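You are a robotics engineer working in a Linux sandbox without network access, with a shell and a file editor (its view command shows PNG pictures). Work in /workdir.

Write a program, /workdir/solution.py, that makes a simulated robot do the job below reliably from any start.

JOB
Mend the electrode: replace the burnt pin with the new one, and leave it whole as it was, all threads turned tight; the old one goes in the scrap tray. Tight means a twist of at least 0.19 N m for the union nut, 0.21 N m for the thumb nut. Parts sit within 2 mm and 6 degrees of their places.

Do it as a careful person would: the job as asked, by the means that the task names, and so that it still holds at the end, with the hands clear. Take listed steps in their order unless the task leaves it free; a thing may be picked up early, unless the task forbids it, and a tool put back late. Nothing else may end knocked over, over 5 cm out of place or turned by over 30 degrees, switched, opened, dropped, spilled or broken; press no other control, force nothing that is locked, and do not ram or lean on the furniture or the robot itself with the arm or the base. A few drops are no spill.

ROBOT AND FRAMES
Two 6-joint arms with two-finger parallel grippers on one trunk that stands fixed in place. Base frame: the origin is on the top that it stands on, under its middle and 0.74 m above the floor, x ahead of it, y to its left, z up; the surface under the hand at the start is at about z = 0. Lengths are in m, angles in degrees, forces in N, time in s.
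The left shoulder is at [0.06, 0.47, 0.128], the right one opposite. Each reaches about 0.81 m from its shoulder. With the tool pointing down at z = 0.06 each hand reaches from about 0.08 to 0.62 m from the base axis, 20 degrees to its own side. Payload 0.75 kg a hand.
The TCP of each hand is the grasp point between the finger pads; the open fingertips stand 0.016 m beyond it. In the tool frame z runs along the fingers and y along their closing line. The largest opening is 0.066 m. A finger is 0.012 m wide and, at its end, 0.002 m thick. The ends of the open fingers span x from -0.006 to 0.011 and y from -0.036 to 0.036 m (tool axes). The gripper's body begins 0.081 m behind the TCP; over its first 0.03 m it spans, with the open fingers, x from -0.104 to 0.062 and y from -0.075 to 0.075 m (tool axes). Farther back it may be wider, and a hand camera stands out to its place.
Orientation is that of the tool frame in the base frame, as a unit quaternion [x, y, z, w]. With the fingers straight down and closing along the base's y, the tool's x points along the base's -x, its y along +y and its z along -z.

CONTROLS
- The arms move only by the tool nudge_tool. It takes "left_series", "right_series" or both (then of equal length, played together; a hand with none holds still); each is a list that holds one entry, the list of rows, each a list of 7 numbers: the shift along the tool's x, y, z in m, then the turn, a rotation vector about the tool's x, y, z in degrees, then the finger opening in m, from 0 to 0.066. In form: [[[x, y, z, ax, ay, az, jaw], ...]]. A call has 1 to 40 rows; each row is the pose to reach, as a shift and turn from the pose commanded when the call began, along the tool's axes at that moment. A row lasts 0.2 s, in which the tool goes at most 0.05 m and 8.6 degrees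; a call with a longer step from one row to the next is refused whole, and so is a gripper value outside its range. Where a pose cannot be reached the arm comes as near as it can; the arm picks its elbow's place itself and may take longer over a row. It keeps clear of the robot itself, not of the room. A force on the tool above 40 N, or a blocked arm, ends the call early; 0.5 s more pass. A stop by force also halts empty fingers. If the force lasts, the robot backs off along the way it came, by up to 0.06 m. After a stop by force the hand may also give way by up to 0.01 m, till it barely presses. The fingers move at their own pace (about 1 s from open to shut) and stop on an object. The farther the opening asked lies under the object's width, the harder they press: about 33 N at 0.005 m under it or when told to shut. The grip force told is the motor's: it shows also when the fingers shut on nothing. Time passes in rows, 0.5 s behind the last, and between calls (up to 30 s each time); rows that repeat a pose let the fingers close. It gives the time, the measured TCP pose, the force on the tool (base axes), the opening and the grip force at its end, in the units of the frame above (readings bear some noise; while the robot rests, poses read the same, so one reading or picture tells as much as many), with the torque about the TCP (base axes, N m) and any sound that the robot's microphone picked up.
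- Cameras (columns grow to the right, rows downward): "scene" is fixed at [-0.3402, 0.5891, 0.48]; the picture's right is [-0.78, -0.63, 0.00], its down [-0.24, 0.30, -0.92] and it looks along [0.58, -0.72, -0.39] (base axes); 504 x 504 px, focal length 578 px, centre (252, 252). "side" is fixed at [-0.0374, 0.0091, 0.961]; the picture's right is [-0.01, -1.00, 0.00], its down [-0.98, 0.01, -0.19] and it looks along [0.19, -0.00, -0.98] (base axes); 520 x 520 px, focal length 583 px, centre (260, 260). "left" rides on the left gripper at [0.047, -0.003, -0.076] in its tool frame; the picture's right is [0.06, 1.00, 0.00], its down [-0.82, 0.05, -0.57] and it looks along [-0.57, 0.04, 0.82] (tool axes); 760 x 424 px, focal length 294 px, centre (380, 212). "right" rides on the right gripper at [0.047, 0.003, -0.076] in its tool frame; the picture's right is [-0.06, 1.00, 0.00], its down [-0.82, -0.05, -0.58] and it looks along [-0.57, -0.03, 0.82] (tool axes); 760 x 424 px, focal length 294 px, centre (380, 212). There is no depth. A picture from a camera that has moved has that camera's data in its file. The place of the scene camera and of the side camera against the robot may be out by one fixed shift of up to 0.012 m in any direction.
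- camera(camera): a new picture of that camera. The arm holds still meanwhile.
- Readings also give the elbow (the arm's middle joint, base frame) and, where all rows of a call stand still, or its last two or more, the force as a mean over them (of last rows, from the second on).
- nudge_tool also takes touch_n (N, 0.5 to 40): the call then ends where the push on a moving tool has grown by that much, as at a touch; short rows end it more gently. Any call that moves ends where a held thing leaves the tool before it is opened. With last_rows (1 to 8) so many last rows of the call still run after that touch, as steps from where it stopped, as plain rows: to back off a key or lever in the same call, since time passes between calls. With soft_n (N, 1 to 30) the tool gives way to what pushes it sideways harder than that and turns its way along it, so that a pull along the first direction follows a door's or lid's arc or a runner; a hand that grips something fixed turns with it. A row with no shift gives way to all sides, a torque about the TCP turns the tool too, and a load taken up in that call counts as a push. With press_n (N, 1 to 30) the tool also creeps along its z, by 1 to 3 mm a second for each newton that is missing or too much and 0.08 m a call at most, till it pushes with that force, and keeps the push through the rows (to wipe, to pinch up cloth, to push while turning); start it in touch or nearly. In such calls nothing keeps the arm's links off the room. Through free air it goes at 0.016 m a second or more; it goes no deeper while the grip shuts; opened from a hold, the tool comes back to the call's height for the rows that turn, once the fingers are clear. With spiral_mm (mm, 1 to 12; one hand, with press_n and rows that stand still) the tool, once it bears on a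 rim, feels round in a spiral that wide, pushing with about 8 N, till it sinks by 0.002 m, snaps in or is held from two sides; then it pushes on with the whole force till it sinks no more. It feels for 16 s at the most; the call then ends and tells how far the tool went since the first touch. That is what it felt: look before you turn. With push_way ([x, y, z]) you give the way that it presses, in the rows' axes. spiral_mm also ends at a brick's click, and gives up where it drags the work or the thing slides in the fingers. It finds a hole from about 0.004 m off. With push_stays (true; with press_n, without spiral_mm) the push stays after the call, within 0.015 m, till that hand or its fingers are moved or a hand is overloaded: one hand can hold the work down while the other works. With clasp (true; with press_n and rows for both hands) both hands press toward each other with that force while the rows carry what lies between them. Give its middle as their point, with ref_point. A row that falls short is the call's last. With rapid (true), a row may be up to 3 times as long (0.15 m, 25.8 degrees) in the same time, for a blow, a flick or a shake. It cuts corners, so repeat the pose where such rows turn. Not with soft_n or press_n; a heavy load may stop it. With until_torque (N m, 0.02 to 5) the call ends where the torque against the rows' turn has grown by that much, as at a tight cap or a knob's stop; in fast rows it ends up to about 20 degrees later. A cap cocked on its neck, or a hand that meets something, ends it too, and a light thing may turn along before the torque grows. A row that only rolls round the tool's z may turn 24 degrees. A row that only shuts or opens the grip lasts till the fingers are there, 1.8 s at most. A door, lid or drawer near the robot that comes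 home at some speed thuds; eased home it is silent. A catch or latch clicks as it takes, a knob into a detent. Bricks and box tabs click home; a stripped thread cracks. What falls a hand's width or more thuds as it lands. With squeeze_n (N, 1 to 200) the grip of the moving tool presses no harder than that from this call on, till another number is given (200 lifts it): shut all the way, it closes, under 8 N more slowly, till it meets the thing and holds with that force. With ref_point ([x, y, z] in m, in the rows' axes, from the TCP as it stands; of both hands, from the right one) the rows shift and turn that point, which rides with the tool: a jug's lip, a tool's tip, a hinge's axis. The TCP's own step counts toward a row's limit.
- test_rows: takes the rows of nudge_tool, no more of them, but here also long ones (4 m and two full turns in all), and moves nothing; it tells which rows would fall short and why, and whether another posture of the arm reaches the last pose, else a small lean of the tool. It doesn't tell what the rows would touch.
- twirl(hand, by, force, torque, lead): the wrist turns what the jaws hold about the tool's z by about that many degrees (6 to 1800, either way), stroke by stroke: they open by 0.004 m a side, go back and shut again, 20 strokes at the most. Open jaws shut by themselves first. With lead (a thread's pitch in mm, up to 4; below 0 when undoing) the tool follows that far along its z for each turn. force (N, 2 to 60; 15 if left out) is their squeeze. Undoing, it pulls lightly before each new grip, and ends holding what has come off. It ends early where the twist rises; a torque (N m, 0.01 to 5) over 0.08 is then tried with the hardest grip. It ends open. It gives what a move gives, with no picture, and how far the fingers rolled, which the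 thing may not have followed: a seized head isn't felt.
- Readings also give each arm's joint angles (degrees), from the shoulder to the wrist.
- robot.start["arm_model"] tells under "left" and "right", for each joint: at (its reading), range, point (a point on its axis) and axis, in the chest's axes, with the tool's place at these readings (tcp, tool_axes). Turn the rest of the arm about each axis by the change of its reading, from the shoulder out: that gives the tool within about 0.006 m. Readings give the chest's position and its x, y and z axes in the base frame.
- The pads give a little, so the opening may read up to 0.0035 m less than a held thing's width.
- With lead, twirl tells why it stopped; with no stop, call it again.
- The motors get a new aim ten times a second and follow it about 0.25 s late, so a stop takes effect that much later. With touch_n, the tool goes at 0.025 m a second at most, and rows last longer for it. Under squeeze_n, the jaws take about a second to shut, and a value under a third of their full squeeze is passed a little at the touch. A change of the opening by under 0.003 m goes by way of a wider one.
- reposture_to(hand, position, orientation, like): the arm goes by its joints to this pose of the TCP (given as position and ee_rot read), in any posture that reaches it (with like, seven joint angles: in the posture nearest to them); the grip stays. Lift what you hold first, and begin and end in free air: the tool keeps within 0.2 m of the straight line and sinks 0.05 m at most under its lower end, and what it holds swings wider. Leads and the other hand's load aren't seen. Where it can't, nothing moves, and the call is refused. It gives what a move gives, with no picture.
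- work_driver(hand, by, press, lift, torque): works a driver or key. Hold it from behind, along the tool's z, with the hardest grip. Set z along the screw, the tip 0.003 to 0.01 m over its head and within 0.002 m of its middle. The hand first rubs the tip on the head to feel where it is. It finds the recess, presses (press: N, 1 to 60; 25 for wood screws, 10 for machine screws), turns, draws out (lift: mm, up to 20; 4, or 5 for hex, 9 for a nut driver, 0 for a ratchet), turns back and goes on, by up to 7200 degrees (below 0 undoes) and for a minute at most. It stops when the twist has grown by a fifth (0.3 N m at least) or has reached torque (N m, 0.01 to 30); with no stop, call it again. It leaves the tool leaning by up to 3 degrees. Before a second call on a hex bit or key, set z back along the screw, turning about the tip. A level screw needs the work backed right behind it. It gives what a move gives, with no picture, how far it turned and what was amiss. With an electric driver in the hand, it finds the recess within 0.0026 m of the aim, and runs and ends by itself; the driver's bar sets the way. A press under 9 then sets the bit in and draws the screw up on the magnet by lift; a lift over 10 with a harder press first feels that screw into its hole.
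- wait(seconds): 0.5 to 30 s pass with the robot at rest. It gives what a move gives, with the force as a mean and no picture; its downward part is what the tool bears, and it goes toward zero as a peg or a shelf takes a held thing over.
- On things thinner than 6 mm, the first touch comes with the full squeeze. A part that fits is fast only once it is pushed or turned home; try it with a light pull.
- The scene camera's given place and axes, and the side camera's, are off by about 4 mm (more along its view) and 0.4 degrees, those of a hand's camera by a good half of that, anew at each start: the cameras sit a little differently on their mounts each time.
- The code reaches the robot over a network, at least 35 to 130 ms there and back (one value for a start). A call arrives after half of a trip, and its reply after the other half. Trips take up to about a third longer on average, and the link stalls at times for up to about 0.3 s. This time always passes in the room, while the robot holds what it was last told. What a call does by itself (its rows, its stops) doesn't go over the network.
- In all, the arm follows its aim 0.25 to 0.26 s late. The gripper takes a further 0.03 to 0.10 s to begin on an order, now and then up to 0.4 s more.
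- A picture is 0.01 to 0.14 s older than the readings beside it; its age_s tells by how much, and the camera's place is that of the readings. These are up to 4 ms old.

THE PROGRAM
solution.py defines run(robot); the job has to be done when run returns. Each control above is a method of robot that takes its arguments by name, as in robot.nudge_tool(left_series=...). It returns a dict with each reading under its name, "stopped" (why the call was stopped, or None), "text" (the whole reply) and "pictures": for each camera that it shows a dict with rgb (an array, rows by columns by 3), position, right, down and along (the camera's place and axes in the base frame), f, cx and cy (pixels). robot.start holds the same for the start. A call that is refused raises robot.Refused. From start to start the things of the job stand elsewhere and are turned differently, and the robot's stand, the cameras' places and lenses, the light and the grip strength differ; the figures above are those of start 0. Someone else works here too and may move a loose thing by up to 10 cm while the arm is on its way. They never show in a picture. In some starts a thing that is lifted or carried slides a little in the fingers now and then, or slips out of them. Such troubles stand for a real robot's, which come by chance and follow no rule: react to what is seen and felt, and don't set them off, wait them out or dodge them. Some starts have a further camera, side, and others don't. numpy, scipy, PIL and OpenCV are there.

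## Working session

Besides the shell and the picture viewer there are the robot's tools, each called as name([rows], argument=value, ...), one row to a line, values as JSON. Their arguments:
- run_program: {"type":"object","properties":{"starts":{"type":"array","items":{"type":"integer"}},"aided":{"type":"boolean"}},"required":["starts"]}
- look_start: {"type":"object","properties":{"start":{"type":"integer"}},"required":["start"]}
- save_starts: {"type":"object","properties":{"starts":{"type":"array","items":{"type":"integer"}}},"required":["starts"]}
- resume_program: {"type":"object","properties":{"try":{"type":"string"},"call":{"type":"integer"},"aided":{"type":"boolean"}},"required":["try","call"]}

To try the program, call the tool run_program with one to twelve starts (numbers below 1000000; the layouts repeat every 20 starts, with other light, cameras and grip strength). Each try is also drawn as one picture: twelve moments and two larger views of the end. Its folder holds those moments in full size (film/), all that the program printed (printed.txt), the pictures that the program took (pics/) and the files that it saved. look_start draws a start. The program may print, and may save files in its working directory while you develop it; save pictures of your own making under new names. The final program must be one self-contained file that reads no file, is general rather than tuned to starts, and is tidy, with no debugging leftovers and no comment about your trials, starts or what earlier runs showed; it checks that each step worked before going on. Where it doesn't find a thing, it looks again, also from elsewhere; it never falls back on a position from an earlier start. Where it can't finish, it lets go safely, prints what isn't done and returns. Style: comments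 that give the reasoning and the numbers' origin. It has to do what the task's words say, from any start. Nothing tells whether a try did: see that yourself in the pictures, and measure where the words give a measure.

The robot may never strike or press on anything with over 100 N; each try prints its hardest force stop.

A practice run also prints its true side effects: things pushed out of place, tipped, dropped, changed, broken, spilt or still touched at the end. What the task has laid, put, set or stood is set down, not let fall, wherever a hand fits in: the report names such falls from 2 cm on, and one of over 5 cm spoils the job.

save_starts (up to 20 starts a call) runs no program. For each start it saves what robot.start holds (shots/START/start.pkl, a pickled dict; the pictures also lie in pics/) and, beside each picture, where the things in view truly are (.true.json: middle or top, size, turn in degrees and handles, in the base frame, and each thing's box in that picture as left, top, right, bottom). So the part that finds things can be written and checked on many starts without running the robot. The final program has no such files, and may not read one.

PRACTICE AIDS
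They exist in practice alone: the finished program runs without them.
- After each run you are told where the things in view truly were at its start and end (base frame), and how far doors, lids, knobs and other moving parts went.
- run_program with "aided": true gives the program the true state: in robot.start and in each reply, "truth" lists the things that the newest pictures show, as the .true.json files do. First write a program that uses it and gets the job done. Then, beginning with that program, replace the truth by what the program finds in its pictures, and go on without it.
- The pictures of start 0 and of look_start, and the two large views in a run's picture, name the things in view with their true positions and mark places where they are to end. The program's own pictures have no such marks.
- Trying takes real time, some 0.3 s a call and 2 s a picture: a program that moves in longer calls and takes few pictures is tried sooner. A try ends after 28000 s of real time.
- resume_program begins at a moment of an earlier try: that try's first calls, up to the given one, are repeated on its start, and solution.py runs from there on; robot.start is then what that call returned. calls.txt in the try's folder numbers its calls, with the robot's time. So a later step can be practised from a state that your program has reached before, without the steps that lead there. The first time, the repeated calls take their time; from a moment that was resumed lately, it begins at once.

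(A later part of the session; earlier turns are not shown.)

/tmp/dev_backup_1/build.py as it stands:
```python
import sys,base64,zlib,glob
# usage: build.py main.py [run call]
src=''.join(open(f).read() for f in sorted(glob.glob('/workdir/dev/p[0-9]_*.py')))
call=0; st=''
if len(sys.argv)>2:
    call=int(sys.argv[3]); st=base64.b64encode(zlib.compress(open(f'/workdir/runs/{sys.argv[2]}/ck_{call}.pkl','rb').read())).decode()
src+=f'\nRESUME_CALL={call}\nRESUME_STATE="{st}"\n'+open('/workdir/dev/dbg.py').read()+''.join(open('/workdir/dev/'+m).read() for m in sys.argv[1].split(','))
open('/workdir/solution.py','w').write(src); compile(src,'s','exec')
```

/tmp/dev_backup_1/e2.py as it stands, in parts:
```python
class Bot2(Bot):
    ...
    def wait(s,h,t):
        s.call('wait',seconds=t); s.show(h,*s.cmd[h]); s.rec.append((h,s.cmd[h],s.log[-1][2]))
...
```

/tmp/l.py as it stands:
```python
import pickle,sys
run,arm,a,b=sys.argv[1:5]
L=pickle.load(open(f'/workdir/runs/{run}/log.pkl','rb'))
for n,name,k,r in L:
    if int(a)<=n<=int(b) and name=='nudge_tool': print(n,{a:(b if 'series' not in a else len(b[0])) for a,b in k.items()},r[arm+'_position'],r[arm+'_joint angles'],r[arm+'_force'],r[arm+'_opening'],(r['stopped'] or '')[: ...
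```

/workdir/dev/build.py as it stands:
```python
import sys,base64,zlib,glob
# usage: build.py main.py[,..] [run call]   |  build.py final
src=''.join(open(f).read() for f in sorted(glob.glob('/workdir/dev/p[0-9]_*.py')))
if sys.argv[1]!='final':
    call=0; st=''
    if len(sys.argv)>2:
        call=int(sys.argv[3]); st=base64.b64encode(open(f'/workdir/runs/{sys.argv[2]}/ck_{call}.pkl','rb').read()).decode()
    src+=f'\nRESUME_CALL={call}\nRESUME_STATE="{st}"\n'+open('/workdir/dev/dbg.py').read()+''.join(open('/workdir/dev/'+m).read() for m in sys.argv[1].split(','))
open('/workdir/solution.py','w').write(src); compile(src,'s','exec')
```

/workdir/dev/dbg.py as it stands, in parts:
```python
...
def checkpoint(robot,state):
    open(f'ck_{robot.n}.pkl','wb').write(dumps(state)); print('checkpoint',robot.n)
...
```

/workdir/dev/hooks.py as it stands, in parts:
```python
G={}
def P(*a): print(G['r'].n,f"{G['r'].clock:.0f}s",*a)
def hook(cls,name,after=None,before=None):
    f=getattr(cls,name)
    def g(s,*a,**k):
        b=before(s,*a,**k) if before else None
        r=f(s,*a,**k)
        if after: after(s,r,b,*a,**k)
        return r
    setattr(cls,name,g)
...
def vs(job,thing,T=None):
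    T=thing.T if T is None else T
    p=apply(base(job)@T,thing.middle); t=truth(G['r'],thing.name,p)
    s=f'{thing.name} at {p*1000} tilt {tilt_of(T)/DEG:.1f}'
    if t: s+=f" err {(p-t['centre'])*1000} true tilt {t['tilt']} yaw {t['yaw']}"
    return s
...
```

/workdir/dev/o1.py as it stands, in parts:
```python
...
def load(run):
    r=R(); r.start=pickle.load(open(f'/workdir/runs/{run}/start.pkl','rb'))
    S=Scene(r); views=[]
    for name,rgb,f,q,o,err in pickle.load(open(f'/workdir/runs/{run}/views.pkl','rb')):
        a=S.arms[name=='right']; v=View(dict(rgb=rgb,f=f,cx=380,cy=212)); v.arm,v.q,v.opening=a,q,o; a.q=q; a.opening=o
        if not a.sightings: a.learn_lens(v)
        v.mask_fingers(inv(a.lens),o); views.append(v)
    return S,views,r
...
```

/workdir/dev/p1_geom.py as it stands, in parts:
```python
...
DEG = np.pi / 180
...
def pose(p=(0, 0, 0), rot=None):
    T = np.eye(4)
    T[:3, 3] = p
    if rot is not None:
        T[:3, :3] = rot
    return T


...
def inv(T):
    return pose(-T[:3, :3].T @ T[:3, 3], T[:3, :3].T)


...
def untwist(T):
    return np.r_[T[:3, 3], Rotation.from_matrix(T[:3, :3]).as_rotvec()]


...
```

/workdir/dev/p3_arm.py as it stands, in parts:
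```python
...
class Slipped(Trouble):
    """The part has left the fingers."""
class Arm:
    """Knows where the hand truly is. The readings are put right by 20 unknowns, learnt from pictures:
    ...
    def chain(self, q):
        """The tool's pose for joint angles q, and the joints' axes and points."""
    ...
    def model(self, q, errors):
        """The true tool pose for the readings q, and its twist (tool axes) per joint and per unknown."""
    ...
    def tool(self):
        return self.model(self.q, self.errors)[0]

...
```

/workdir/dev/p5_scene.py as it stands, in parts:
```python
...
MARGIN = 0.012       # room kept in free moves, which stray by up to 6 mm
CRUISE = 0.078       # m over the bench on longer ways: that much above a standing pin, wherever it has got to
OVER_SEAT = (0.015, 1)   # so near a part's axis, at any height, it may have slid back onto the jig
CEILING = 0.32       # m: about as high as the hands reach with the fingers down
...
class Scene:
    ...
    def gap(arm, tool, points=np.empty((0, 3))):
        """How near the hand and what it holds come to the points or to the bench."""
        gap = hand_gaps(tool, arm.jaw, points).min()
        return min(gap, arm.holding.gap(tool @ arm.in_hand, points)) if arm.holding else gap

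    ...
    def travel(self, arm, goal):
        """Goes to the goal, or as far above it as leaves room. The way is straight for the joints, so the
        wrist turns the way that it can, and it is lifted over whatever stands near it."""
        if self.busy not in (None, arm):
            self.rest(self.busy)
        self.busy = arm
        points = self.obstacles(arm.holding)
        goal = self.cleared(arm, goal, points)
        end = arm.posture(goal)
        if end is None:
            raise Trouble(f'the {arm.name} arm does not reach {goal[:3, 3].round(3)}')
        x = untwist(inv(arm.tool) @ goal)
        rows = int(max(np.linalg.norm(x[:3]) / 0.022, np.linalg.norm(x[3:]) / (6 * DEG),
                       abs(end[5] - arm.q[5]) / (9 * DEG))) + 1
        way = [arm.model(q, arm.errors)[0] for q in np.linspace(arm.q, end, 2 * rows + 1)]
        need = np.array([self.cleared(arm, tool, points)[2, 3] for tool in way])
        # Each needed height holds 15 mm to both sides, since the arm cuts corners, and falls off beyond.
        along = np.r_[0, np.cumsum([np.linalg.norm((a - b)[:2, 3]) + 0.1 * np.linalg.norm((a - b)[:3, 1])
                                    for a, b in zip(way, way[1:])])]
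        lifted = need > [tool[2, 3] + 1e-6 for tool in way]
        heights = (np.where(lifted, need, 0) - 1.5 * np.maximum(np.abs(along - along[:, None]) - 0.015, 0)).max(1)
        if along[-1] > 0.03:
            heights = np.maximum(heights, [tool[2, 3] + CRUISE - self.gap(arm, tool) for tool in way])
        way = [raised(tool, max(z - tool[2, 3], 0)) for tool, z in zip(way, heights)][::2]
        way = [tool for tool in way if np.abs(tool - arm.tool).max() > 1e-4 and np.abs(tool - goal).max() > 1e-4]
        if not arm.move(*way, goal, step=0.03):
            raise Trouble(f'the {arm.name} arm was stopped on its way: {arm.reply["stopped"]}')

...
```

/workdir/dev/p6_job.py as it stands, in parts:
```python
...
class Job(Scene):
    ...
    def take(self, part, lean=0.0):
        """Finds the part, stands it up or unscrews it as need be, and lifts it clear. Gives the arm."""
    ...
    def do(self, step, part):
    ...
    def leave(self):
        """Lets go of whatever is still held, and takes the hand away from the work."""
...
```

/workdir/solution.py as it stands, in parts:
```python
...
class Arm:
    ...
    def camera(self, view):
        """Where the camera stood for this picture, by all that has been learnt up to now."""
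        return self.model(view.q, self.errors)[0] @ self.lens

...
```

```bash
cd /workdir; grep -n "=====" runs/034_start45/dev.txt | tail -4; awk '/===== 14/{f=1} f' runs/034_start45/dev.txt | cut -c1-200 | head -90; for s in 41 57; do echo == $s; grep -B3 -A8 SEARCH runs/034_start$s/dev.txt | cut -c1-200; done
```

```text
127:257 667s ===== 10 install electrode face
137:275 702s ===== 11 install union nut
159:315 796s ===== 12 install spatter guard
171:339 841s ===== 13 install thumb nut
== 41
checkpoint 249
249 611s ===== 9 install sleeve
251 615s measure False 0.00 119 sleeve at [187.  122.6  10.2] tilt 0.5 err [-74.  -23.4  -1.8] true tilt 0 yaw 90.0 moved [0. 0. 0.]
251 615s SEARCH sleeve at [187.  122.6  10.2] tilt 0.5 err [-74.  -23.4  -1.8] true tilt 0 yaw 90.0
257 628s inspect True [261.6 145.3  12. ] sleeve at [262.4 145.9  11.2] tilt 1.7 err [ 1.4 -0.1 -0.8] true tilt 0 yaw 90.0
259 632s measure True 0.77 119 sleeve at [262.7 145.7  11. ] tilt 1.0 err [ 1.7 -0.3 -1. ] true tilt 0 yaw 90.0 moved [ 0.4 -0.2 -0.3]
262 637s measure True 0.78 171 sleeve at [262.7 145.8  11.5] tilt 0.4 err [ 1.7 -0.2 -0.5] true tilt 0 yaw 90.0 moved [0.2 0.2 0.5]
263 639s closed left sleeve 14.8 yaw -60 lean 0 belly [ 3.5 -0.  16.3]
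266 646s sight left 0.77 471 [ 0.  0. -0.]
266 646s hold 0.23 143 belly [ 3.   0.2 17.2] shift [-0.5  0.2  0.9] turn [0.4 0.4 0. ] sleeve at [101.8  -0.8 130.8] tilt 0.2 err [ 0.8  0.2 -1.2] true tilt 1 yaw 150.0
272 658s lower -3.22305135549289e-05 entry miss [-0.4 -0.1] end miss [-0.9  0.4  0. ] F [0.5, 0.8, -0.6]
276 663s sight left 0.76 502 [-0.  -0.1 -0. ]
== 57
checkpoint 236
236 585s ===== 9 install sleeve
238 590s measure False 0.00 119 sleeve at [ 84.3 129.4  12.4] tilt 0.3 err [-34.7 -52.6   0.4] true tilt 0 yaw 149.0 moved [0. 0. 0.]
238 590s SEARCH sleeve at [ 84.3 129.4  12.4] tilt 0.3 err [-34.7 -52.6   0.4] true tilt 0 yaw 149.0
244 606s inspect True [119.4 181.5  12. ] sleeve at [120.5 180.6  11.9] tilt 0.3 err [ 1.5 -1.4 -0.1] true tilt 0 yaw 149.0
246 613s measure True 0.80 119 sleeve at [120.5 180.9  12.1] tilt 0.5 err [ 1.5 -1.1  0.1] true tilt 0 yaw 149.0 moved [-0.1  0.3  0.2]
252 623s measure True 0.75 165 sleeve at [120.9 180.8  11.7] tilt 0.5 err [ 1.9 -1.2 -0.3] true tilt 0 yaw 149.0 moved [ 0.4 -0.2 -0.3]
253 625s closed left sleeve 14.7 yaw 0 lean 0 belly [ 1.8  0.  16.2]
256 632s sight left 0.78 473 [0. 0. 0.]
256 632s hold 0.18 127 belly [ 1.1  0.1 18.1] shift [-0.7  0.1  2. ] turn [ 0.1  1.1 -0. ] sleeve at [100.5   2.  125.3] tilt 1.0 err [ 1.5 -0.  -2.7] true tilt 1 yaw 149.0
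262 644s lower -0.0009479378672368755 entry miss [0.8 0.8] end miss [-0.8 -0.4  0.9] F [-0.9, 10.3, -2.3]
266 651s sight left 0.78 497 [ 0.1  0.  -0. ]
```

View /workdir/runs/034_start45/film.png

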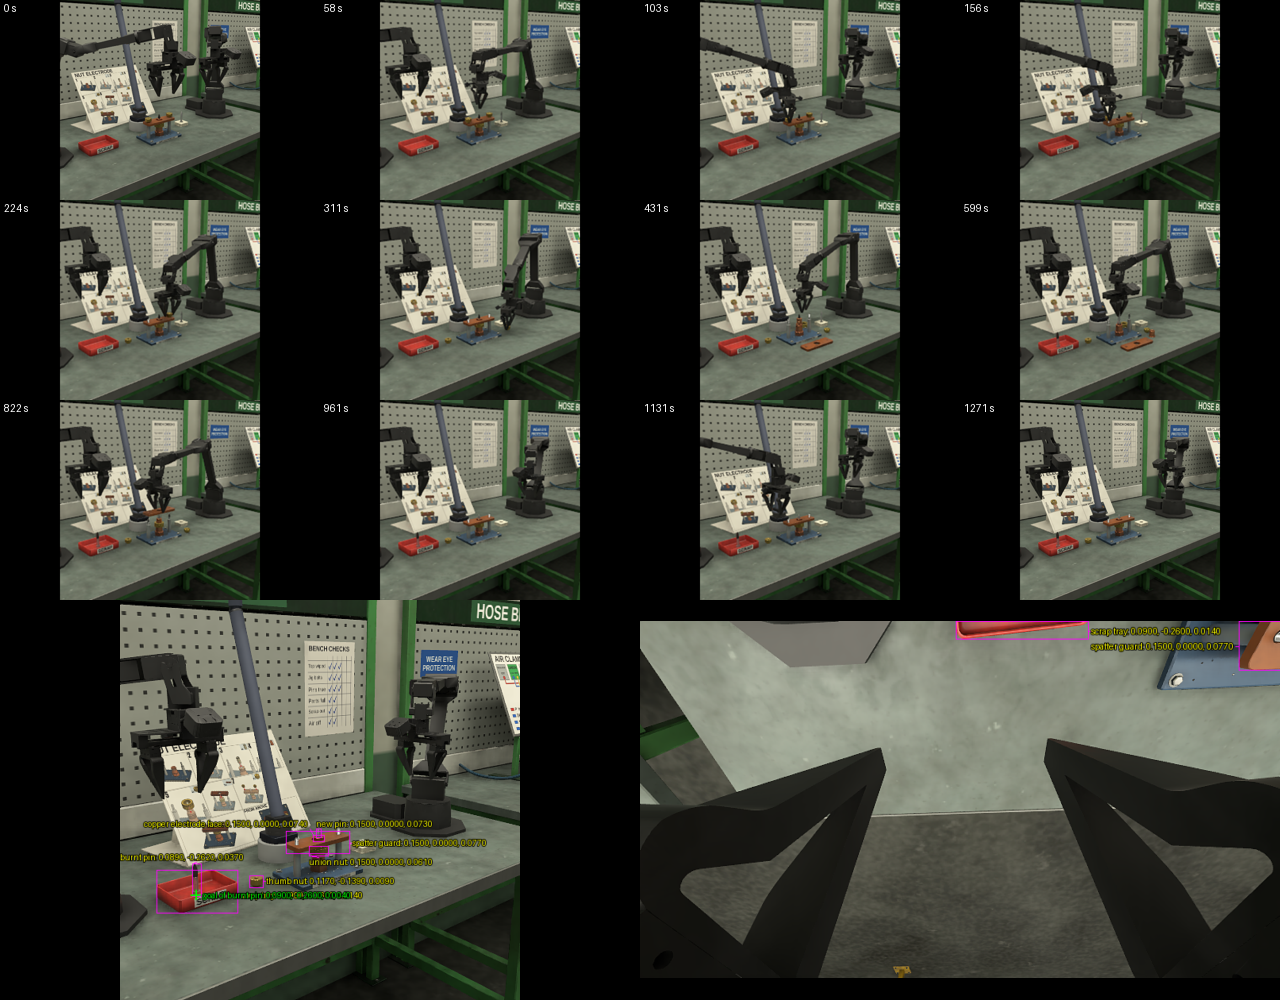

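```bash
cd /workdir; sed -n 159,230p runs/034_start45/dev.txt | cut -c1-220; python3 /tmp/l.py 034_start45 left 339 356 | cut -c1-220
```

```text
315 796s ===== 12 install spatter guard
317 802s measure True 0.86 296 spatter guard at [264.6   2.    4. ] tilt 0.6 err [ 0.6  1.  -1. ] true tilt 0 yaw 90.0 moved [0.  0.6 0. ]
324 814s measure True 0.84 424 spatter guard at [264.2   1.9   4.4] tilt 0.5 err [ 0.2  0.9 -0.6] true tilt 0 yaw 90.0 moved [-0.4 -0.1  0.4]
325 816s closed left spatter guard 49.1 yaw -91 lean 0 belly [ 3.   0.  13.2]
328 822s sight left 0.76 45 [-0.1  0.   0. ]
328 822s hold 0.17 371 belly [ 2.8  0.  12.8] shift [-0.2  0.  -0.3] turn [ 0.1 -0.1  0.3] spatter guard at [148.7   2.2 119.1] tilt 0.7 err [0.7 0.2 0.1] true tilt 1 yaw 89.0
334 STOPPED stopped in row 10 (left hand): the force on the tool changed by as much as was asked; the 
335 STOPPED stopped in row 5 (left hand): the force on the tool changed by as much as was asked; the c
335 835s lower 0.0004250029571594427 entry miss [-0.9 -0.4] end miss [-0.3  0.4 -0.4] F [1.6, -4.2, 2.6]
339 841s sight left 0.84 183 [-0.  0. -0.]
339 841s seated True 0.84 277 spatter guard at [150.3  -0.3  78.2] tilt 0.6 err [ 0.3 -0.3  1.2] true tilt 0 yaw 90.0
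checkpoint 339
339 841s ===== 13 install thumb nut
341 848s measure True 0.81 142 thumb nut at [183.  137.8   9.2] tilt 0.5 err [ 0.  -0.2  0.2] true tilt 0 yaw 43.0 moved [ 0.2  0.  -0.1]
345 855s measure True 0.80 202 thumb nut at [182.8 138.    9.3] tilt 0.2 err [-0.2  0.   0.3] true tilt 0 yaw 43.0 moved [-0.2  0.3  0.1]
346 857s closed left thumb nut 26.4 yaw 30 lean 0 belly [2.9 0.  6.4]
348 STOPPED stopped in row 11 (left hand): the held thing left the tool; the commanded pose is now the
the thumb nut slipped out of the left hand; trying again
349 TEXT heard: thud
350 866s SEARCH thumb nut at [148.5  59.8 116.1] tilt 0.6 err [ 31.5 198.8 107.1] true tilt 0 yaw -144.0
352 868s sight left 0.83 101 [-0.2  0.   0.1]
354 873s sight left 0.80 354 [ 0.1 -0.  -0. ]
354 873s inspect False [150.  58.  91.] 
356 883s sight left 0.84 106 [-0.1 -0.   0.2]
358 888s sight left 0.79 350 [ 0.  -0.2 -0. ]
363 902s sight right 0.83 234 [-0.2 -0.2  0.1]
the thumb nut is nowhere to be seen; trying again
383 964s SEARCH thumb nut at [148.5  59.8 116.1] tilt 0.6 err [ 31.5 198.8 107.1] true tilt 0 yaw -144.0
385 969s sight left 0.83 101 [0.  0.2 0. ]
387 973s sight left 0.79 360 [-0.  -0.  -0.1]
387 973s inspect False [150.  58.  91.] 
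389 984s sight left 0.83 105 [-0.  -0.   0.1]
391 989s sight left 0.80 350 [ 0.  -0.  -0.1]
396 1004s sight right 0.83 233 [-0.   0.1  0. ]
the thumb nut is nowhere to be seen; trying again
416 1066s SEARCH thumb nut at [148.5  59.8 116.1] tilt 0.6 err [ 31.5 198.8 107.1] true tilt 0 yaw -144.0
418 1072s sight left 0.84 100 [-0.   0.1  0.1]
420 1076s sight left 0.78 359 [ 0.1 -0.1 -0.1]
420 1076s inspect False [150.  58.  91.] 
422 1087s sight left 0.85 97 [-0.   0.1  0.1]
424 1092s sight left 0.80 351 [ 0.  -0.  -0.1]
429 1106s sight right 0.83 231 [0.  0.1 0.1]
the thumb nut is nowhere to be seen; trying again
449 1169s SEARCH thumb nut at [148.5  59.8 116.1] tilt 0.6 err [ 31.5 198.8 107.1] true tilt 0 yaw -144.0
451 1174s sight left 0.84 98 [-0.   0.1  0.1]
453 1178s sight left 0.79 356 [ 0.  -0.  -0.1]
453 1178s inspect False [150.  58.  91.] 
455 1189s sight left 0.83 112 [0.  0.1 0.1]
457 1194s sight left 0.80 349 [-0.  -0.1 -0.1]
462 1209s sight right 0.84 233 [-0.  0.  0.]
the thumb nut is nowhere to be seen; trying again
Traceback (most recent call last):
  File "solution.py", line 1880, in run
    main(robot,job,first)
    ~~~~^^^^^^^^^^^^^^^^^
  File "solution.py", line 1891, in main
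    job.do(getattr(job,name),part)
    ~~~~~~^^^^^^^^^^^^^^^^^^^^^^^^
  File "solution.py", line 1742, in do
    raise Trouble(f'gave up on the {part.name}')
<run_path>.Trouble: gave up on the thumb nut

real 1482 cpu 83
340 {'left_series': 27} [0.1865, 0.1432, 0.0647] [68.1, 7.1, 0.0, 113.8, 1.4, 60.1, 97.9] [-1.8, 1.9, -2.3] 0.0641 
342 {'left_series': 11, 'touch_n': 25} [0.189, 0.1447, 0.0197] [67.8, 12.2, 0.0, 116.9, 1.3, 52.2, 97.8] [-0.2, 0.6, -4.0] 0.0411 
343 {'left_series': 4, 'touch_n': 25} [0.1888, 0.1426, 0.0228] [67.9, 11.7, 0.0, 116.9, 1.3, 51.9, 97.8] [1.3, -3.1, 0.0] 0.0411 
344 {'left_series': 4, 'touch_n': 25} [0.1882, 0.1439, 0.0197] [68.1, 12.2, 0.0, 116.9, 0.9, 52.0, 98.3] [1.3, -2.5, 0.1] 0.0411 
346 {'left_series': 2} [0.1882, 0.1439, 0.0197] [68.2, 12.2, 0.0, 116.9, 0.9, 52.0, 98.3] [0.7, -2.8, 1.4] 0.0264 
347 {'left_series': 9} [0.1882, 0.1441, 0.0394] [68.2, 9.9, 0.0, 115.6, 0.8, 55.6, 98.6] [0.9, -2.0, -1.9] 0.0264 
348 {'left_series': 14} [0.1548, 0.0653, 0.127] [76.4, 14.3, 0.0, 90.7, 0.9, 76.7, 76.3] [0.9, -2.2, -0.2] 0.0 stopped in row 11 (l
349 {'left_series': 2} [0.154, 0.0662, 0.1271] [76.4, 14.3, 0.0, 90.7, 0.9, 77.0, 76.3] [0.4, -1.2, 0.2] 0.0417 
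350 {'left_series': 9} [0.1539, 0.0677, 0.1645] [76.4, 12.9, 0.0, 85.4, 0.9, 84.2, 76.4] [-0.6, 1.9, -3.5] 0.0417 
351 {'left_series': 6} [0.1529, 0.0634, 0.1491] [76.7, 13.3, 0.0, 87.8, 0.9, 80.2, 76.8] [0.3, -3.2, -0.8] 0.0656 
353 {'left_series': 17} [0.1545, 0.0638, 0.1489] [76.4, 13.2, 0.0, 87.9, 1.0, 80.1, -3.3] [0.2, 1.7, -3.2] 0.0656 
355 {'left_series': 17} [0.1511, 0.0656, 0.1528] [76.8, 12.6, 0.0, 88.0, 1.1, 80.5, 76.8] [-0.9, 3.9, -3.2] 0.0656 
```

```bash
cd /workdir; grep -l "left the tool" runs/*/dev.txt runs/*/printed.txt 2>/dev/null; grep -l "slipped out" runs/*/dev.txt runs/*/printed.txt 2>/dev/null; python3 - <<'E'
import pickle,glob,numpy as np
np.set_printoptions(precision=1,suppress=True,linewidth=200)
for f in sorted(glob.glob('/workdir/runs/*/log.pkl')):
    try: L=pickle.load(open(f,'rb'))
    except Exception as e: continue
    for i,e in enumerate(L):
        if len(e)!=4: continue
        n,name,k,r=e
        if 'left the tool' in (r.get('stopped') or ''):
            arm='left' if 'left_series' in k else 'right'
            rows=np.array(k[arm+'_series'][0])
            if rows[:,6].max()>0: continue
            print(f,n,r['stopped'][:20])
            for m,nm,kk,rr in L[i-3:i+1]:
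                print('    ',m,nm,rr.get('clock'),rr[arm+'_position'],rr[arm+'_opening'],len(kk[arm+'_series'][0]) if arm+'_series' in kk else '')
            print('     z rows',-rows[:,2]*1000)
E
```

```text
runs/018_start5/dev.txt
runs/018_start9/dev.txt
runs/019_start17/dev.txt
runs/022_start35/dev.txt
runs/023_start28/dev.txt
runs/023_start35/dev.txt
runs/034_start45/dev.txt
runs/008_start0/printed.txt
runs/010_start0/printed.txt
runs/018_start5/dev.txt
runs/018_start9/dev.txt
runs/019_start17/dev.txt
runs/034_start45/dev.txt
runs/020_start119/printed.txt
/workdir/runs/018_start5/log.pkl 118 stopped in row 10 (l
     115 nudge_tool 298.2 [0.1533, 0.0025, 0.089] 0.0659 4
     116 nudge_tool 299.6 [0.1536, 0.0029, 0.0892] 0.0659 4
     117 nudge_tool 301.0 [0.1537, 0.0026, 0.0892] 0.0491 2
     118 nudge_tool 303.5 [0.1539, 0.0023, 0.1287] 0.0 12
     z rows [12.5 18.5 24.4 30.3 36.3 42.2 46.1 47.6 48.2 48.2 48.2 40.6]
/workdir/runs/018_start9/log.pkl 277 stopped in row 8 (ri
     274 nudge_tool 643.2 [0.051, -0.1028, 0.0184] 0.0551 4
     275 nudge_tool 644.5 [0.0513, -0.1027, 0.0186] 0.0414 2
     276 nudge_tool 647.0 [0.0512, -0.1016, 0.0398] 0.0414 9
     277 nudge_tool 649.2 [0.0872, -0.0445, 0.0911] 0.0 16
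     z rows [ 34.3  61.   50.6  50.3  50.   61.1  76.4  91.6  95.9  96.9  97.   97.   97.   97.   97.  101.1]
/workdir/runs/019_start17/log.pkl 268 stopped in row 27 (l
     265 nudge_tool 653.9 [0.067, 0.1054, 0.0259] 0.0558 4
     266 nudge_tool 655.5 [0.0671, 0.106, 0.0257] 0.0429 2
     267 nudge_tool 657.9 [0.0677, 0.1079, 0.0443] 0.0429 9
     268 nudge_tool 664.5 [0.055, 0.1178, 0.0942] 0.0 37
     z rows [26.9 49.8 43.4 43.6 43.7 43.9 44.1 44.2 44.4 44.6 44.7 44.9 45.1 45.2 45.4 45.6 45.8 45.9 46.1 46.3 57.  61.2 54.9 55.  48.  44.1 56.2 58.6 62.8 67.  60.7 60.9 51.6 45.6 48.9 49.1 49.3]
/workdir/runs/022_start35/log.pkl 163 stopped in row 9 (ri
     160 nudge_tool 439.8 [0.156, -0.0005, 0.0763] 0.055 11
     161 nudge_tool 441.8 [0.1561, -0.0005, 0.0765] 0.048 5
     162 nudge_tool 443.3 [0.1528, 0.0005, 0.0764] 0.048 4
     163 nudge_tool 445.7 [0.1241, 0.0038, 0.0768] 0.0 16
     z rows [0.  0.1 0.2 0.3 0.4 0.4 0.5 0.6 0.7 0.8 0.9 1.  1.1 1.2 1.3 1.3]
/workdir/runs/022_start35/log.pkl 272 stopped in row 5 (le
     269 nudge_tool 685.0 [0.1532, -0.0001, 0.1156] 0.0088 10
     270 nudge_tool 687.3 [0.1541, 0.01, 0.1362] 0.0088 7
     271 nudge_tool 690.0 [0.1541, 0.0102, 0.1363] 0.006 4
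     272 nudge_tool 692.0 [0.1131, 0.0393, 0.1286] 0.0 14
     z rows [ -4.8  -5.3  -5.8  -6.2  -6.7  -7.2  -7.7 -47.1 -66.  -73.2 -76.1 -76.1 -76.1 -69.7]
/workdir/runs/023_start28/log.pkl 32 stopped in row 3 (le
     29 nudge_tool 72.6 [0.0964, 0.195, 0.0731] 0.0088 9
     30 nudge_tool 74.4 [0.0962, 0.1962, 0.0802] 0.0088 6
     31 nudge_tool 76.1 [0.0965, 0.1961, 0.0803] 0.0044 4
     32 nudge_tool 77.6 [0.096, 0.1936, 0.1081] 0.0 12
     z rows [ 25.4  46.9  42.3  42.5  42.7   9.9  -8.7 -15.8 -18.7 -18.7 -18.7 -14. ]
/workdir/runs/023_start35/log.pkl 31 stopped in row 4 (ri
     28 nudge_tool 69.0 [0.2162, -0.1931, 0.0732] 0.0089 9
     29 nudge_tool 70.9 [0.2164, -0.193, 0.0894] 0.0089 6
     30 nudge_tool 73.6 [0.2163, -0.1921, 0.0897] 0.0058 4
     31 nudge_tool 75.0 [0.2165, -0.1911, 0.1181] 0.0 12
     z rows [ 22.1  39.4  36.   36.4  36.7   2.6 -16.1 -23.2 -26.1 -26.1 -26.1 -21.7]
/workdir/runs/034_start45/log.pkl 348 stopped in row 11 (lTraceback (most recent call last):
  File "<stdin>", line 15, in <module>
KeyError: 'left_position'
```

```bash
cd /workdir; python3 - <<'E'
import pickle
L=pickle.load(open('runs/034_start45/log.pkl','rb'))
k=[e for e in L if e[0]==348][0][2]
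src='''
def run(robot):
    r=robot.nudge_tool(**%r)
    print(r['clock'],r['stopped'],r['left_position'])
    for i in range(14):
        r=robot.camera(camera='scene')
        print(r['clock'],[(t['centre'],t.get('tilt')) for t in r['truth'] if t['name']=='thumb nut' and 'centre' in t])
        if i>7: robot.wait(seconds=0.5)
''' % k
open('solution.py','w').write(src)
for row in k['left_series'][0]: print([round(x*1000,1) for x in row[:3]],[round(x,1) for x in row[3:6]])
E
```

```text
[0.5, -1.0, -34.3] [0.8, 0.0, 0.0]
[0.8, 0.2, -63.2] [0.8, 0.1, 0.3]
[12.7, -11.1, -55.0] [-0.6, 0.0, 5.4]
[24.0, -21.7, -64.2] [-0.6, 0.1, 10.5]
[35.6, -31.0, -78.8] [-0.6, 0.1, 15.6]
[47.4, -39.0, -90.0] [-0.6, 0.2, 20.7]
[59.3, -45.8, -90.1] [-0.6, 0.3, 25.7]
[71.2, -51.2, -90.1] [-0.6, 0.3, 30.8]
[70.6, -49.7, -84.5] [-0.8, 0.3, 30.8]
[70.6, -49.7, -83.5] [-0.8, 0.3, 30.8]
[70.6, -49.7, -83.1] [-0.8, 0.3, 30.8]
[70.6, -49.7, -83.1] [-0.8, 0.3, 30.8]
[70.6, -49.7, -83.1] [-0.8, 0.3, 30.8]
[69.4, -50.9, -89.6] [-0.0, 0.2, 30.5]
```

resume_program(try="034_start45", call=347, aided=true)

```text
start 45: the program crashed; ended at 862 s after 2 calls; force stops 0; side effects: nutel nut on the floor; picture: runs/035_start45/film.png
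truly, at the start (base frame, m): new pin middle [0.09, 0.19, 0.037], turned 90.0 degrees; copper electrode face middle [0.15, 0.0, 0.074], turned 90.0 degrees; spatter guard middle [0.15, 0.0, 0.077], turned 90.0 degrees; union nut middle [0.15, 0.0, 0.061], turned 90.0 degrees; thumb nut middle [0.15, -0.058, 0.091], turned 90.0 degrees; thumb nut middle [0.15, 0.058, 0.091], turned 90.0 degrees; burnt pin middle [0.15, 0.0, 0.073], turned 90.0 degrees; scrap tray top [0.09, -0.26, 0.004], turned 93.0 degrees; scrap tray middle [0.09, -0.26, 0.014], turned 93.0 degrees
truly, at the end (base frame, m): new pin middle [0.15, 0.0, 0.073], turned 89.0 degrees; copper electrode face middle [0.15, 0.0, 0.074], turned 85.0 degrees; spatter guard middle [0.15, 0.0, 0.077], turned 90.0 degrees; union nut middle [0.15, 0.0, 0.061], turned -102.0 degrees; thumb nut middle [0.117, -0.139, 0.009], turned -144.0 degrees; thumb nut middle [0.477, 0.178, -0.213], turned -39.0 degrees; burnt pin middle [0.089, -0.262, 0.037], turned 89.0 degrees; scrap tray top [0.09, -0.26, 0.004], turned 93.0 degrees; scrap tray middle [0.09, -0.26, 0.014], turned 93.0 degrees; leaflet middle [-0.199, -0.014, 0.133], turned 101.0 degrees
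861.8 stopped in row 11 (left hand): the held thing left the tool; the commanded pose is now the measured one [0.1537, 0.066, 0.1262]
Traceback (most recent call last):
  File "solution.py", line 7, in run
    print(r['clock'],[(t['centre'],t.get('tilt')) for t in r['truth'] if t['name']=='thumb nut' and 'centre' in t])
          ~^^^^^^^^^
KeyError: 'clock'
```

```bash
cd /workdir; python3 - <<'E'
p='/workdir/dev/p5_scene.py'; s=open(p).read()
old="CRUISE = 0.078       # m over the bench on longer ways: that much above a standing pin, wherever it has got to\n"
new=old+"CARRY = 0.04         # m, the same with a part, which should not fall far: that much above all but the pins\n"
assert old in s; s=s.replace(old,new)
old="            heights = np.maximum(heights, [tool[2, 3] + CRUISE - self.gap(arm, tool) for tool in way])\n"
new="""            least = CARRY if arm.holding else CRUISE
            heights = np.maximum(heights, [tool[2, 3] + least - self.gap(arm, tool) for tool in way])
"""
assert old in s; s=s.replace(old,new)
open(p,'w').write(s)
E
cat > dev/t_drop2.py <<'E'
# dev: let parts go at a random point of a carry, while moving
_rng=np.random.default_rng(int(time.time()*1000)%100000); G['drop']=None
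_send=Arm.send
def _sd(s,commands,**k):
    if G['drop'] and s.holding and commands:
        last=s.chain(s.q)[0][:3,3]
        for i,q in enumerate(commands):
            p=s.chain(q)[0][:3,3]; G['drop']-=np.linalg.norm(p-last); last=p
            if G['drop']<=0:
                G['drop']=None
                if i>8: _send(s,commands[:i-8],**k); commands=commands[i-8:]; i=8
                back=inv(s.chain(s.command)[0]); rows=[]; w=min(s.opening+0.008,0.066)
                use=(commands+[commands[-1]]*3)[:i+3]
                for j,c in enumerate(use):
                    x=untwist(back@s.chain(c)[0]); rows.append([*x[:3],*x[3:]/DEG,w if j>=i else 0])
                P('DROP',vs(G['job'],s.holding,s.model(q,s.errors)[0]@s.in_hand)[:70])
                s.jaw=0
                s.take(s.robot.nudge_tool(**{s.name+'_series':[np.array(rows,float).tolist()]})); s.command=use[-1].copy()
                s.take(s.robot.nudge_tool(**{s.name+'_series':[[[0,0,0,0,0,0,0]]*2]}))
                raise Slipped('dropped '+s.holding.name)
    return _send(s,commands,**k)
Arm.send=_sd
hook(Job,'stand_up',lambda s,r,b,arm,part:P('stood',vs(s,part)),lambda s,arm,part:P('STAND_UP',vs(s,part)))
hook(Job,'drag_out',None,lambda s,arm,part:P('DRAG',vs(s,part)))
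def main(robot,job,first):
    lost=[]
    for k,(name,part) in enumerate(job.plan):
        if k<first or part in lost: continue
        checkpoint(robot,(job,k,G.get('jig'))); P('=====',k,name,part.name)
        G['drop']=_rng.uniform(0.04,0.18) if _rng.random()<0.55 else None
        fails=[]
        def step(part):
            try: return getattr(job,name)(part)
            except Trouble as t:
                if 'nowhere' in str(t):
                    fails.append(t)
                    if len(fails)==2: raise KeyError
                raise
        try: job.do(step,part)
        except (KeyError,Trouble) as e:
            P('LOST',part.name,repr(e)); lost.append(part); part.T=pose([5,5,0])
    job.leave(); P('DONE',[p.name for p in lost])
E
python3 dev/build.py hooks.py,t_drop2.py && echo built
```

```text
built
```

run_program(starts=[43,48,52,55], aided=true)

```text
start 43: the program ran to its end; ended at 5459 s after 1779 calls; force stops 4, the hardest at 57 N; side effects: none; picture: runs/036_start43/film.png
truly, at the start (base frame, m): new pin middle [0.21, -0.19, 0.037], turned -90.0 degrees; copper electrode face middle [0.15, 0.0, 0.074], turned -90.0 degrees; spatter guard middle [0.15, 0.0, 0.077], turned -90.0 degrees; union nut middle [0.15, 0.0, 0.061], turned -90.0 degrees; thumb nut middle [0.15, 0.058, 0.091], turned -90.0 degrees; thumb nut middle [0.15, -0.058, 0.091], turned -90.0 degrees; burnt pin middle [0.15, 0.0, 0.073], turned -90.0 degrees; scrap tray top [0.21, 0.26, 0.004], turned -87.0 degrees; leaflet middle [0.424, -0.037, 0.133], turned -103.0 degrees; scrap tray middle [0.21, 0.26, 0.014], turned -87.0 degrees
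truly, at the end (base frame, m): new pin middle [0.075, -0.076, 0.007], turned -98.0 degrees; copper electrode face middle [0.15, 0.001, 0.074], turned -137.0 degrees; spatter guard middle [0.091, -0.14, 0.005], turned 180.0 degrees; union nut middle [0.15, 0.0, 0.065], turned -107.0 degrees; thumb nut middle [0.15, 0.058, 0.091], turned -51.0 degrees; thumb nut middle [0.15, -0.058, 0.091], turned 23.0 degrees; burnt pin middle [0.15, 0.0, 0.073], turned -80.0 degrees; scrap tray top [0.21, 0.26, 0.004], turned -87.0 degrees; scrap tray middle [0.21, 0.26, 0.014], turned -87.0 degrees; leaflet middle [0.424, -0.037, 0.133], turned -103.0 degrees
19 retries; 30 searches; 1778 5454s seated True 0.85 136 thumb nut at [149.7  58.   91.9] tilt 1.4 err [- | 1779 5459s DONE ['union nut', 'electrode face', 'sleeve', 'burnt pin', 'new pin' | real 6983 cpu 1448

start 48: the program ran to its end; ended at 2144 s after 827 calls; force stops 0; side effects: none; picture: runs/036_start48/film.png
truly, at the start (base frame, m): new pin middle [0.09, 0.19, 0.037], turned 90.0 degrees; copper electrode face middle [0.15, 0.0, 0.074], turned 90.0 degrees; spatter guard middle [0.15, 0.0, 0.077], turned 90.0 degrees; union nut middle [0.15, 0.0, 0.061], turned 90.0 degrees; thumb nut middle [0.15, -0.058, 0.091], turned 90.0 degrees; thumb nut middle [0.15, 0.058, 0.091], turned 90.0 degrees; burnt pin middle [0.15, 0.0, 0.073], turned 90.0 degrees; scrap tray top [0.09, -0.26, 0.004], turned 93.0 degrees; scrap tray middle [0.09, -0.26, 0.014], turned 93.0 degrees
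truly, at the end (base frame, m): new pin middle [0.15, 0.0, 0.073], turned 92.0 degrees; copper electrode face middle [0.15, 0.0, 0.074], turned 118.0 degrees; spatter guard middle [0.15, 0.0, 0.077], turned 90.0 degrees; union nut middle [0.15, 0.0, 0.061], turned -20.0 degrees; thumb nut middle [0.15, -0.058, 0.091], turned -127.0 degrees; thumb nut middle [0.15, 0.058, 0.091], turned -129.0 degrees; burnt pin middle [0.089, -0.26, 0.037], turned 85.0 degrees; scrap tray top [0.09, -0.26, 0.004], turned 93.0 degrees; scrap tray middle [0.09, -0.26, 0.014], turned 93.0 degrees
9 retries; 20 searches; 826 2140s measure True 0.89 123 burnt pin at [  87.9 -259.4   35.2] tilt 0.4 err | 827 2144s DONE [] | real 2641 cpu 382

start 52: the program ran to its end; ended at 1678 s after 644 calls; force stops 0; side effects: nutel burnt was dropped, not set down; picture: runs/036_start52/film.png
truly, at the start (base frame, m): new pin middle [0.04, 0.19, 0.037], turned 90.0 degrees; copper electrode face middle [0.1, 0.0, 0.074], turned 90.0 degrees; spatter guard middle [0.1, 0.0, 0.077], turned 90.0 degrees; union nut middle [0.1, 0.0, 0.061], turned 90.0 degrees; thumb nut middle [0.1, -0.058, 0.091], turned 90.0 degrees; thumb nut middle [0.1, 0.058, 0.091], turned 90.0 degrees; burnt pin middle [0.1, 0.0, 0.073], turned 90.0 degrees; scrap tray top [0.04, -0.26, 0.004], turned 93.0 degrees; scrap tray middle [0.04, -0.26, 0.014], turned 93.0 degrees
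truly, at the end (base frame, m): new pin middle [0.1, 0.0, 0.073], turned 89.0 degrees; copper electrode face middle [0.1, 0.0, 0.074], turned 90.0 degrees; spatter guard middle [0.1, 0.0, 0.077], turned 90.0 degrees; union nut middle [0.1, 0.0, 0.061], turned -12.0 degrees; thumb nut middle [0.1, -0.058, 0.091], turned -10.0 degrees; thumb nut middle [0.1, 0.058, 0.091], turned 43.0 degrees; burnt pin middle [0.115, -0.138, 0.007], turned -18.0 degrees; scrap tray top [0.04, -0.26, 0.004], turned 93.0 degrees; scrap tray middle [0.04, -0.26, 0.014], turned 93.0 degrees
10 retries; 11 searches; 643 1673s seated True 0.85 128 thumb nut at [ 99.8 -58.1  91.2] tilt 0.5 err [-0 | 644 1678s DONE ['burnt pin'] | real 1892 cpu 213

start 55: the program ran to its end; ended at 2466 s after 928 calls; force stops 1, the hardest at 42 N; side effects: none; picture: runs/036_start55/film.png
truly, at the start (base frame, m): new pin middle [0.21, -0.19, 0.037], turned -90.0 degrees; copper electrode face middle [0.15, 0.0, 0.074], turned -90.0 degrees; spatter guard middle [0.15, 0.0, 0.077], turned -90.0 degrees; union nut middle [0.15, 0.0, 0.061], turned -90.0 degrees; thumb nut middle [0.15, 0.058, 0.091], turned -90.0 degrees; thumb nut middle [0.15, -0.058, 0.091], turned -90.0 degrees; burnt pin middle [0.15, 0.0, 0.073], turned -90.0 degrees; scrap tray top [0.152, 0.156, 0.004], turned -14.0 degrees; leaflet middle [0.461, -0.028, 0.133], turned -75.0 degrees; scrap tray middle [0.152, 0.156, 0.014], turned -14.0 degrees
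truly, at the end (base frame, m): new pin middle [0.15, 0.0, 0.073], turned -90.0 degrees; copper electrode face middle [0.15, 0.0, 0.074], turned 57.0 degrees; spatter guard middle [0.15, 0.0, 0.077], turned 90.0 degrees; union nut middle [0.15, 0.0, 0.061], turned 68.0 degrees; thumb nut middle [0.15, 0.058, 0.091], turned -108.0 degrees; thumb nut middle [0.15, -0.058, 0.091], turned 100.0 degrees; burnt pin middle [0.153, 0.156, 0.037], turned -110.0 degrees; scrap tray top [0.152, 0.156, 0.004], turned -14.0 degrees; scrap tray middle [0.152, 0.156, 0.014], turned -14.0 degrees; leaflet middle [0.462, -0.028, 0.133], turned -75.0 degrees
13 retries; 24 searches; 927 2462s measure True 0.92 127 burnt pin at [151.6 155.3  36.9] tilt 0.4 err [- | 928 2466s DONE [] | real 2910 cpu 410
```

```bash
cd /workdir; for s in 48 52 55; do echo "#### $s"; grep -E "=====|DROP|trying again|STAND_UP|DRAG|LOST|DONE|passed its limit" runs/036_start$s/dev.txt | cut -c1-125; done
```

```text
#### 48
15 32s ===== 0 locate new pin
24 64s ===== 1 lay_aside thumb nut
66 172s DROP thumb nut at [127.9 -92.  117.6] tilt 0.7 err [-21.1 -35.    5.6] true
dropped thumb nut; trying again
78 198s STAND_UP thumb nut at [ 135.6 -115.6   10.2] tilt 179.1 err [-1.4  0.4  1.2] true tilt 180 yaw -16.0
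99 285s STAND_UP thumb nut at [ 223.9 -238.8   10. ] tilt 179.0
121 368s STAND_UP thumb nut at [ 216.7 -249.    10.3] tilt 178.5 err [-0.3 -1.   1.3] true tilt 180 yaw 133.0
140 434s STAND_UP thumb nut at [ 201.3 -259.    10. ] tilt 178.7 err [-0.7 -1.   1. ] true tilt 180 yaw -61.0
159 515s STAND_UP thumb nut at [ 222.  -244.2    9.9] tilt 178.9 err [-1.  -1.2  0.9] true tilt 180 yaw 60.0
185 591s STAND_UP thumb nut at [ 214.9 -265.4   13.8] tilt 91.2 err [-1.1 -0.4 -0.2] true tilt 90 yaw -82.0
220 669s ===== 2 lay_aside thumb nut
255 763s DROP thumb nut at [160.   69.2 124.8] tilt 0.4 err [ 9.  12.2 12.8] true ti
dropped thumb nut; trying again
282 825s ===== 3 lay_aside spatter guard
287 840s DROP spatter guard at [211.8  18.2  90.6] tilt 1.2 err [ 62.8  18.2 -24.4] 
dropped spatter guard; trying again
311 893s ===== 4 lay_aside union nut
334 954s DROP union nut at [150.2  -1.2 109.7] tilt 0.7 err [ 0.2 -1.2 19.7] true ti
dropped union nut; trying again
344 979s STAND_UP union nut at [150.    0.8  80.7] tilt 19.6 err [-0.  -0.2 -1.3] true tilt 20 yaw -110.0
375 1046s ===== 5 lay_aside electrode face
396 1088s ===== 6 lay_aside sleeve
407 1110s DROP sleeve at [151.5  -0.1  76. ] tilt 0.0 err [ 1.5 -1.1 -1. ] true tilt 
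dropped sleeve; trying again
432 1163s ===== 7 scrap burnt pin
455 1218s ===== 8 install new pin
479 1261s ===== 9 install sleeve
489 1278s DROP sleeve at [245.8  -8.2  61.9] tilt 0.7 err [ 1.8 -2.2 28.9] true tilt 
dropped sleeve; trying again
502 1313s STAND_UP sleeve at [238.7 -29.1   8.4] tilt 86.2 err [-0.3 -0.1  0.4] true tilt 90 yaw 174.0
546 1441s ===== 10 install electrode face
574 1507s ===== 11 install union nut
613 1597s ===== 12 install spatter guard
621 1614s DROP spatter guard at [268.   -8.6  50.6] tilt 0.1 err [-34.   -4.6  29.6] 
dropped spatter guard; trying again
652 1677s ===== 13 install thumb nut
659 1693s DROP thumb nut at [174.5  92.4 102.8] tilt 0.5 err [-15.5 -44.6  73.8] true
dropped thumb nut; trying again
675 1736s STAND_UP thumb nut at [130.7 128.8  10.5] tilt 179.5 err [-0.3  0.8  1.5] true tilt 180 yaw 99.0
696 1800s STAND_UP thumb nut at [211.2 227.4  14.4] tilt 89.3 err [-0.8  0.4  0.4] true tilt 90 yaw -60.0
754 1961s ===== 14 install thumb nut
765 1982s DROP thumb nut at [ 205.7 -141.2   70.2] tilt 0.6 err [-19.3  99.8  43.2] t
dropped thumb nut; trying again
822 2130s ===== 15 scrap burnt pin
827 2144s DONE []
#### 52
15 32s ===== 0 locate new pin
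24 65s ===== 1 lay_aside thumb nut
74 198s ===== 2 lay_aside thumb nut
117 343s ===== 3 lay_aside spatter guard
123 361s DROP spatter guard at [133.5  -2.8 123.4] tilt 0.9 err [34.5 -1.8  9.4] tru
dropped spatter guard; trying again
152 422s ===== 4 lay_aside union nut
178 489s DROP union nut at [100.1  -1.8  88.1] tilt 0.7 err [ 0.1 -1.8 13.1] true ti
dropped union nut; trying again
211 561s ===== 5 lay_aside electrode face
232 605s ===== 6 lay_aside sleeve
248 642s ===== 7 scrap burnt pin
263 676s DROP burnt pin at [ 64.6 -92.1 108.6] tilt 0.2 err [-35.4 -92.1  10.6] true
dropped burnt pin; trying again
281 730s STAND_UP burnt pin at [ 116.1 -138.1    6.5] tilt 93.3 err [ 1.1 -0.1 -0.5] true tilt 94 yaw -18.0
281 730s DRAG burnt pin at [ 116.1 -138.1    6.5] tilt 93.3 err [ 1.1 -0.1 -0.5] true tilt 94 yaw -18.0
the fingers have no room to get at the burnt pin; trying again
296 784s STAND_UP burnt pin at [ 115.9 -137.8    6.5] tilt 93.4 err [ 0.9  0.2 -0.5] true tilt 94 yaw -18.0
296 784s DRAG burnt pin at [ 115.9 -137.8    6.5] tilt 93.4 err [ 0.9  0.2 -0.5] true tilt 94 yaw -18.0
the fingers have no room to get at the burnt pin; trying again
305 814s STAND_UP burnt pin at [ 117.  -137.9   11.5] tilt 84.9 err [2.  0.1 4.5] true tilt 94 yaw -18.0
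305 814s DRAG burnt pin at [ 117.  -137.9   11.5] tilt 84.9 err [2.  0.1 4.5] true tilt 94 yaw -18.0
the fingers have no room to get at the burnt pin; trying again
320 869s STAND_UP burnt pin at [ 115.9 -137.7    6.3] tilt 93.2 err [ 0.9  0.3 -0.7] true tilt 94 yaw -18.0
320 869s DRAG burnt pin at [ 115.9 -137.7    6.4] tilt 93.2 err [ 0.9  0.3 -0.6] true tilt 94 yaw -18.0
the fingers have no room to get at the burnt pin; trying again
321 879s LOST burnt pin Trouble('gave up on the burnt pin')
321 879s ===== 8 install new pin
341 920s ===== 9 install sleeve
362 962s ===== 10 install electrode face
383 1004s ===== 11 install union nut
392 1022s DROP union nut at [19.5 86.3 91.2] tilt 0.9 err [ 12.5 -30.7  61.2] true ti
dropped union nut; trying again
404 1059s STAND_UP union nut at [27.8 80.9 16.4] tilt 21.2 err [-0.2 -0.1  1.4] true tilt 19 yaw -68.0
471 1217s ===== 12 install spatter guard
479 1236s DROP spatter guard at [160.7  -1.6 110.2] tilt 0.7 err [-58.3 -14.6  87.2] 
dropped spatter guard; trying again
491 1269s STAND_UP spatter guard at [191.3   2.3   4.8] tilt 0.8 err [ 0.3 -0.7 -0.2] true tilt 180 yaw 90.0
526 1354s ===== 13 install thumb nut
532 1371s DROP thumb nut at [100.  140.7  54.8] tilt 1.2 err [ 2.  -4.3 21.8] true ti
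dropped thumb nut; trying again
592 1535s ===== 14 install thumb nut
644 1678s DONE ['burnt pin']
#### 55
15 31s ===== 0 locate new pin
23 58s ===== 1 lay_aside thumb nut
57 157s DROP thumb nut at [200.   62.8 103.3] tilt 0.4 err [50.   3.8 -7.7] true ti
dropped thumb nut; trying again
69 181s STAND_UP thumb nut at [311.7  51.6   8.7] tilt 1.5 err [ 0.7  2.6 -0.3] true tilt 0 yaw -35.0
100 256s ===== 2 lay_aside thumb nut
129 346s DROP thumb nut at [ 113.6 -139.3   49.5] tilt 0.3 err [-36.4 -79.3 -63.5] t
dropped thumb nut; trying again
145 383s STAND_UP thumb nut at [ 182.7 -260.    11.1] tilt 178.6 err [-0.3 -0.   2.1] true tilt 180 yaw -175.0
163 445s STAND_UP thumb nut at [ 305.6 -348.6   11. ] tilt 178.9 err [ 0.6 -2.6  2. ] true tilt 180 yaw -144.0
the thumb nut is nowhere to be seen; trying again
215 580s STAND_UP thumb nut at [ 290.1 -340.6   16.5] tilt 91.0 err [ 1.1 -2.6  2.5] true tilt 90 yaw 87.0
255 664s ===== 3 lay_aside spatter guard
262 680s DROP spatter guard at [106.3 -76.4 115.8] tilt 0.1 err [-39.7 -70.4  -8.2] 
dropped spatter guard; trying again
291 753s ===== 4 lay_aside union nut
314 810s DROP union nut at [150.    0.   89.9] tilt 0.2 err [ 0.   2.  14.9] true ti
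dropped union nut; trying again
344 876s ===== 5 lay_aside electrode face
365 917s ===== 6 lay_aside sleeve
370 930s DROP sleeve at [147.    0.5  79.2] tilt 0.5 err [-3.   0.5  7.2] true tilt 
dropped sleeve; trying again
396 986s ===== 7 scrap burnt pin
406 1012s DROP burnt pin at [155.8  74.  148.9] tilt 0.4 err [ 5.8 73.  51.9] true ti
dropped burnt pin; trying again
424 1070s STAND_UP burnt pin at [243.   40.6   5.1] tilt 93.0 err [-0.   0.6 -1.9] true tilt 94 yaw -132.0
446 1135s STAND_UP burnt pin at [297.5 326.2   5.3] tilt 93.3 err [-1.5  1.2 -1.7] true tilt 94 yaw -84.0
452 STOPPED stopped in row 4 (left hand): the force on the tool passed its limit at 42 N (the readings
479 1215s ===== 8 install new pin
501 1255s ===== 9 install sleeve
507 1267s DROP sleeve at [189.8 -25.  100.5] tilt 0.8 err [-52.2  63.   68.5] true ti
dropped sleeve; trying again
519 1301s STAND_UP sleeve at [221.7 -15.3   8.1] tilt 90.0 err [ 0.7 -0.3  0.1] true tilt 90 yaw -53.0
519 1301s DRAG sleeve at [221.7 -15.3   8.1] tilt 90.0 err [ 0.7 -0.3  0.1] true tilt 90 yaw -53.0
534 1352s STAND_UP sleeve at [233.7  13.1   7.6] tilt 89.8 err [ 0.7  0.1 -0.4] true tilt 90 yaw -57.0
553 1412s STAND_UP sleeve at [315.7 345.2   8.5] tilt 89.8 err [-1.3  2.2  0.5] true tilt 90 yaw -90.0
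589 1498s ===== 10 install electrode face
596 1515s DROP electrode face at [162.1 -52.9 123.5] tilt 0.7 err [-1.9 76.1 90.5] tr
dropped electrode face; trying again
622 1601s STAND_UP electrode face at [  45.1 -163.8   12.3] tilt 4.6 err [-181.9  202.2   -1.7] true tilt 97 yaw 0.0
the fingers did not close on the electrode face; trying again
662 1756s STAND_UP electrode face at [ 228.4 -367.1   14.4] tilt 96.8 err [ 1.4 -1.1  0.4] true tilt 97 yaw 0.0
696 1839s ===== 11 install union nut
735 1933s ===== 12 install spatter guard
744 1950s DROP spatter guard at [ 73.6 -84.5 116.3] tilt 0.4 err [27.6 64.5 91.3] tru
dropped spatter guard; trying again
756 1979s STAND_UP spatter guard at [ 54.5 -88.   14.3] tilt 8.0 err [-0.5  1.  -1.7] true tilt 172 yaw -150.0
there is no room on the bench for the spatter guard; trying again
794 2098s ===== 13 install thumb nut
840 2227s ===== 14 install thumb nut
850 2252s DROP thumb nut at [229.3  40.   65.6] tilt 0.3 err [-49.7   8.   19.6] true
dropped thumb nut; trying again
862 2281s STAND_UP thumb nut at [263.3  25.9  13.6] tilt 48.9 err [0.3 1.9 0.6] true tilt 48 yaw 114.0
923 2452s ===== 15 scrap burnt pin
928 2466s DONE []
```

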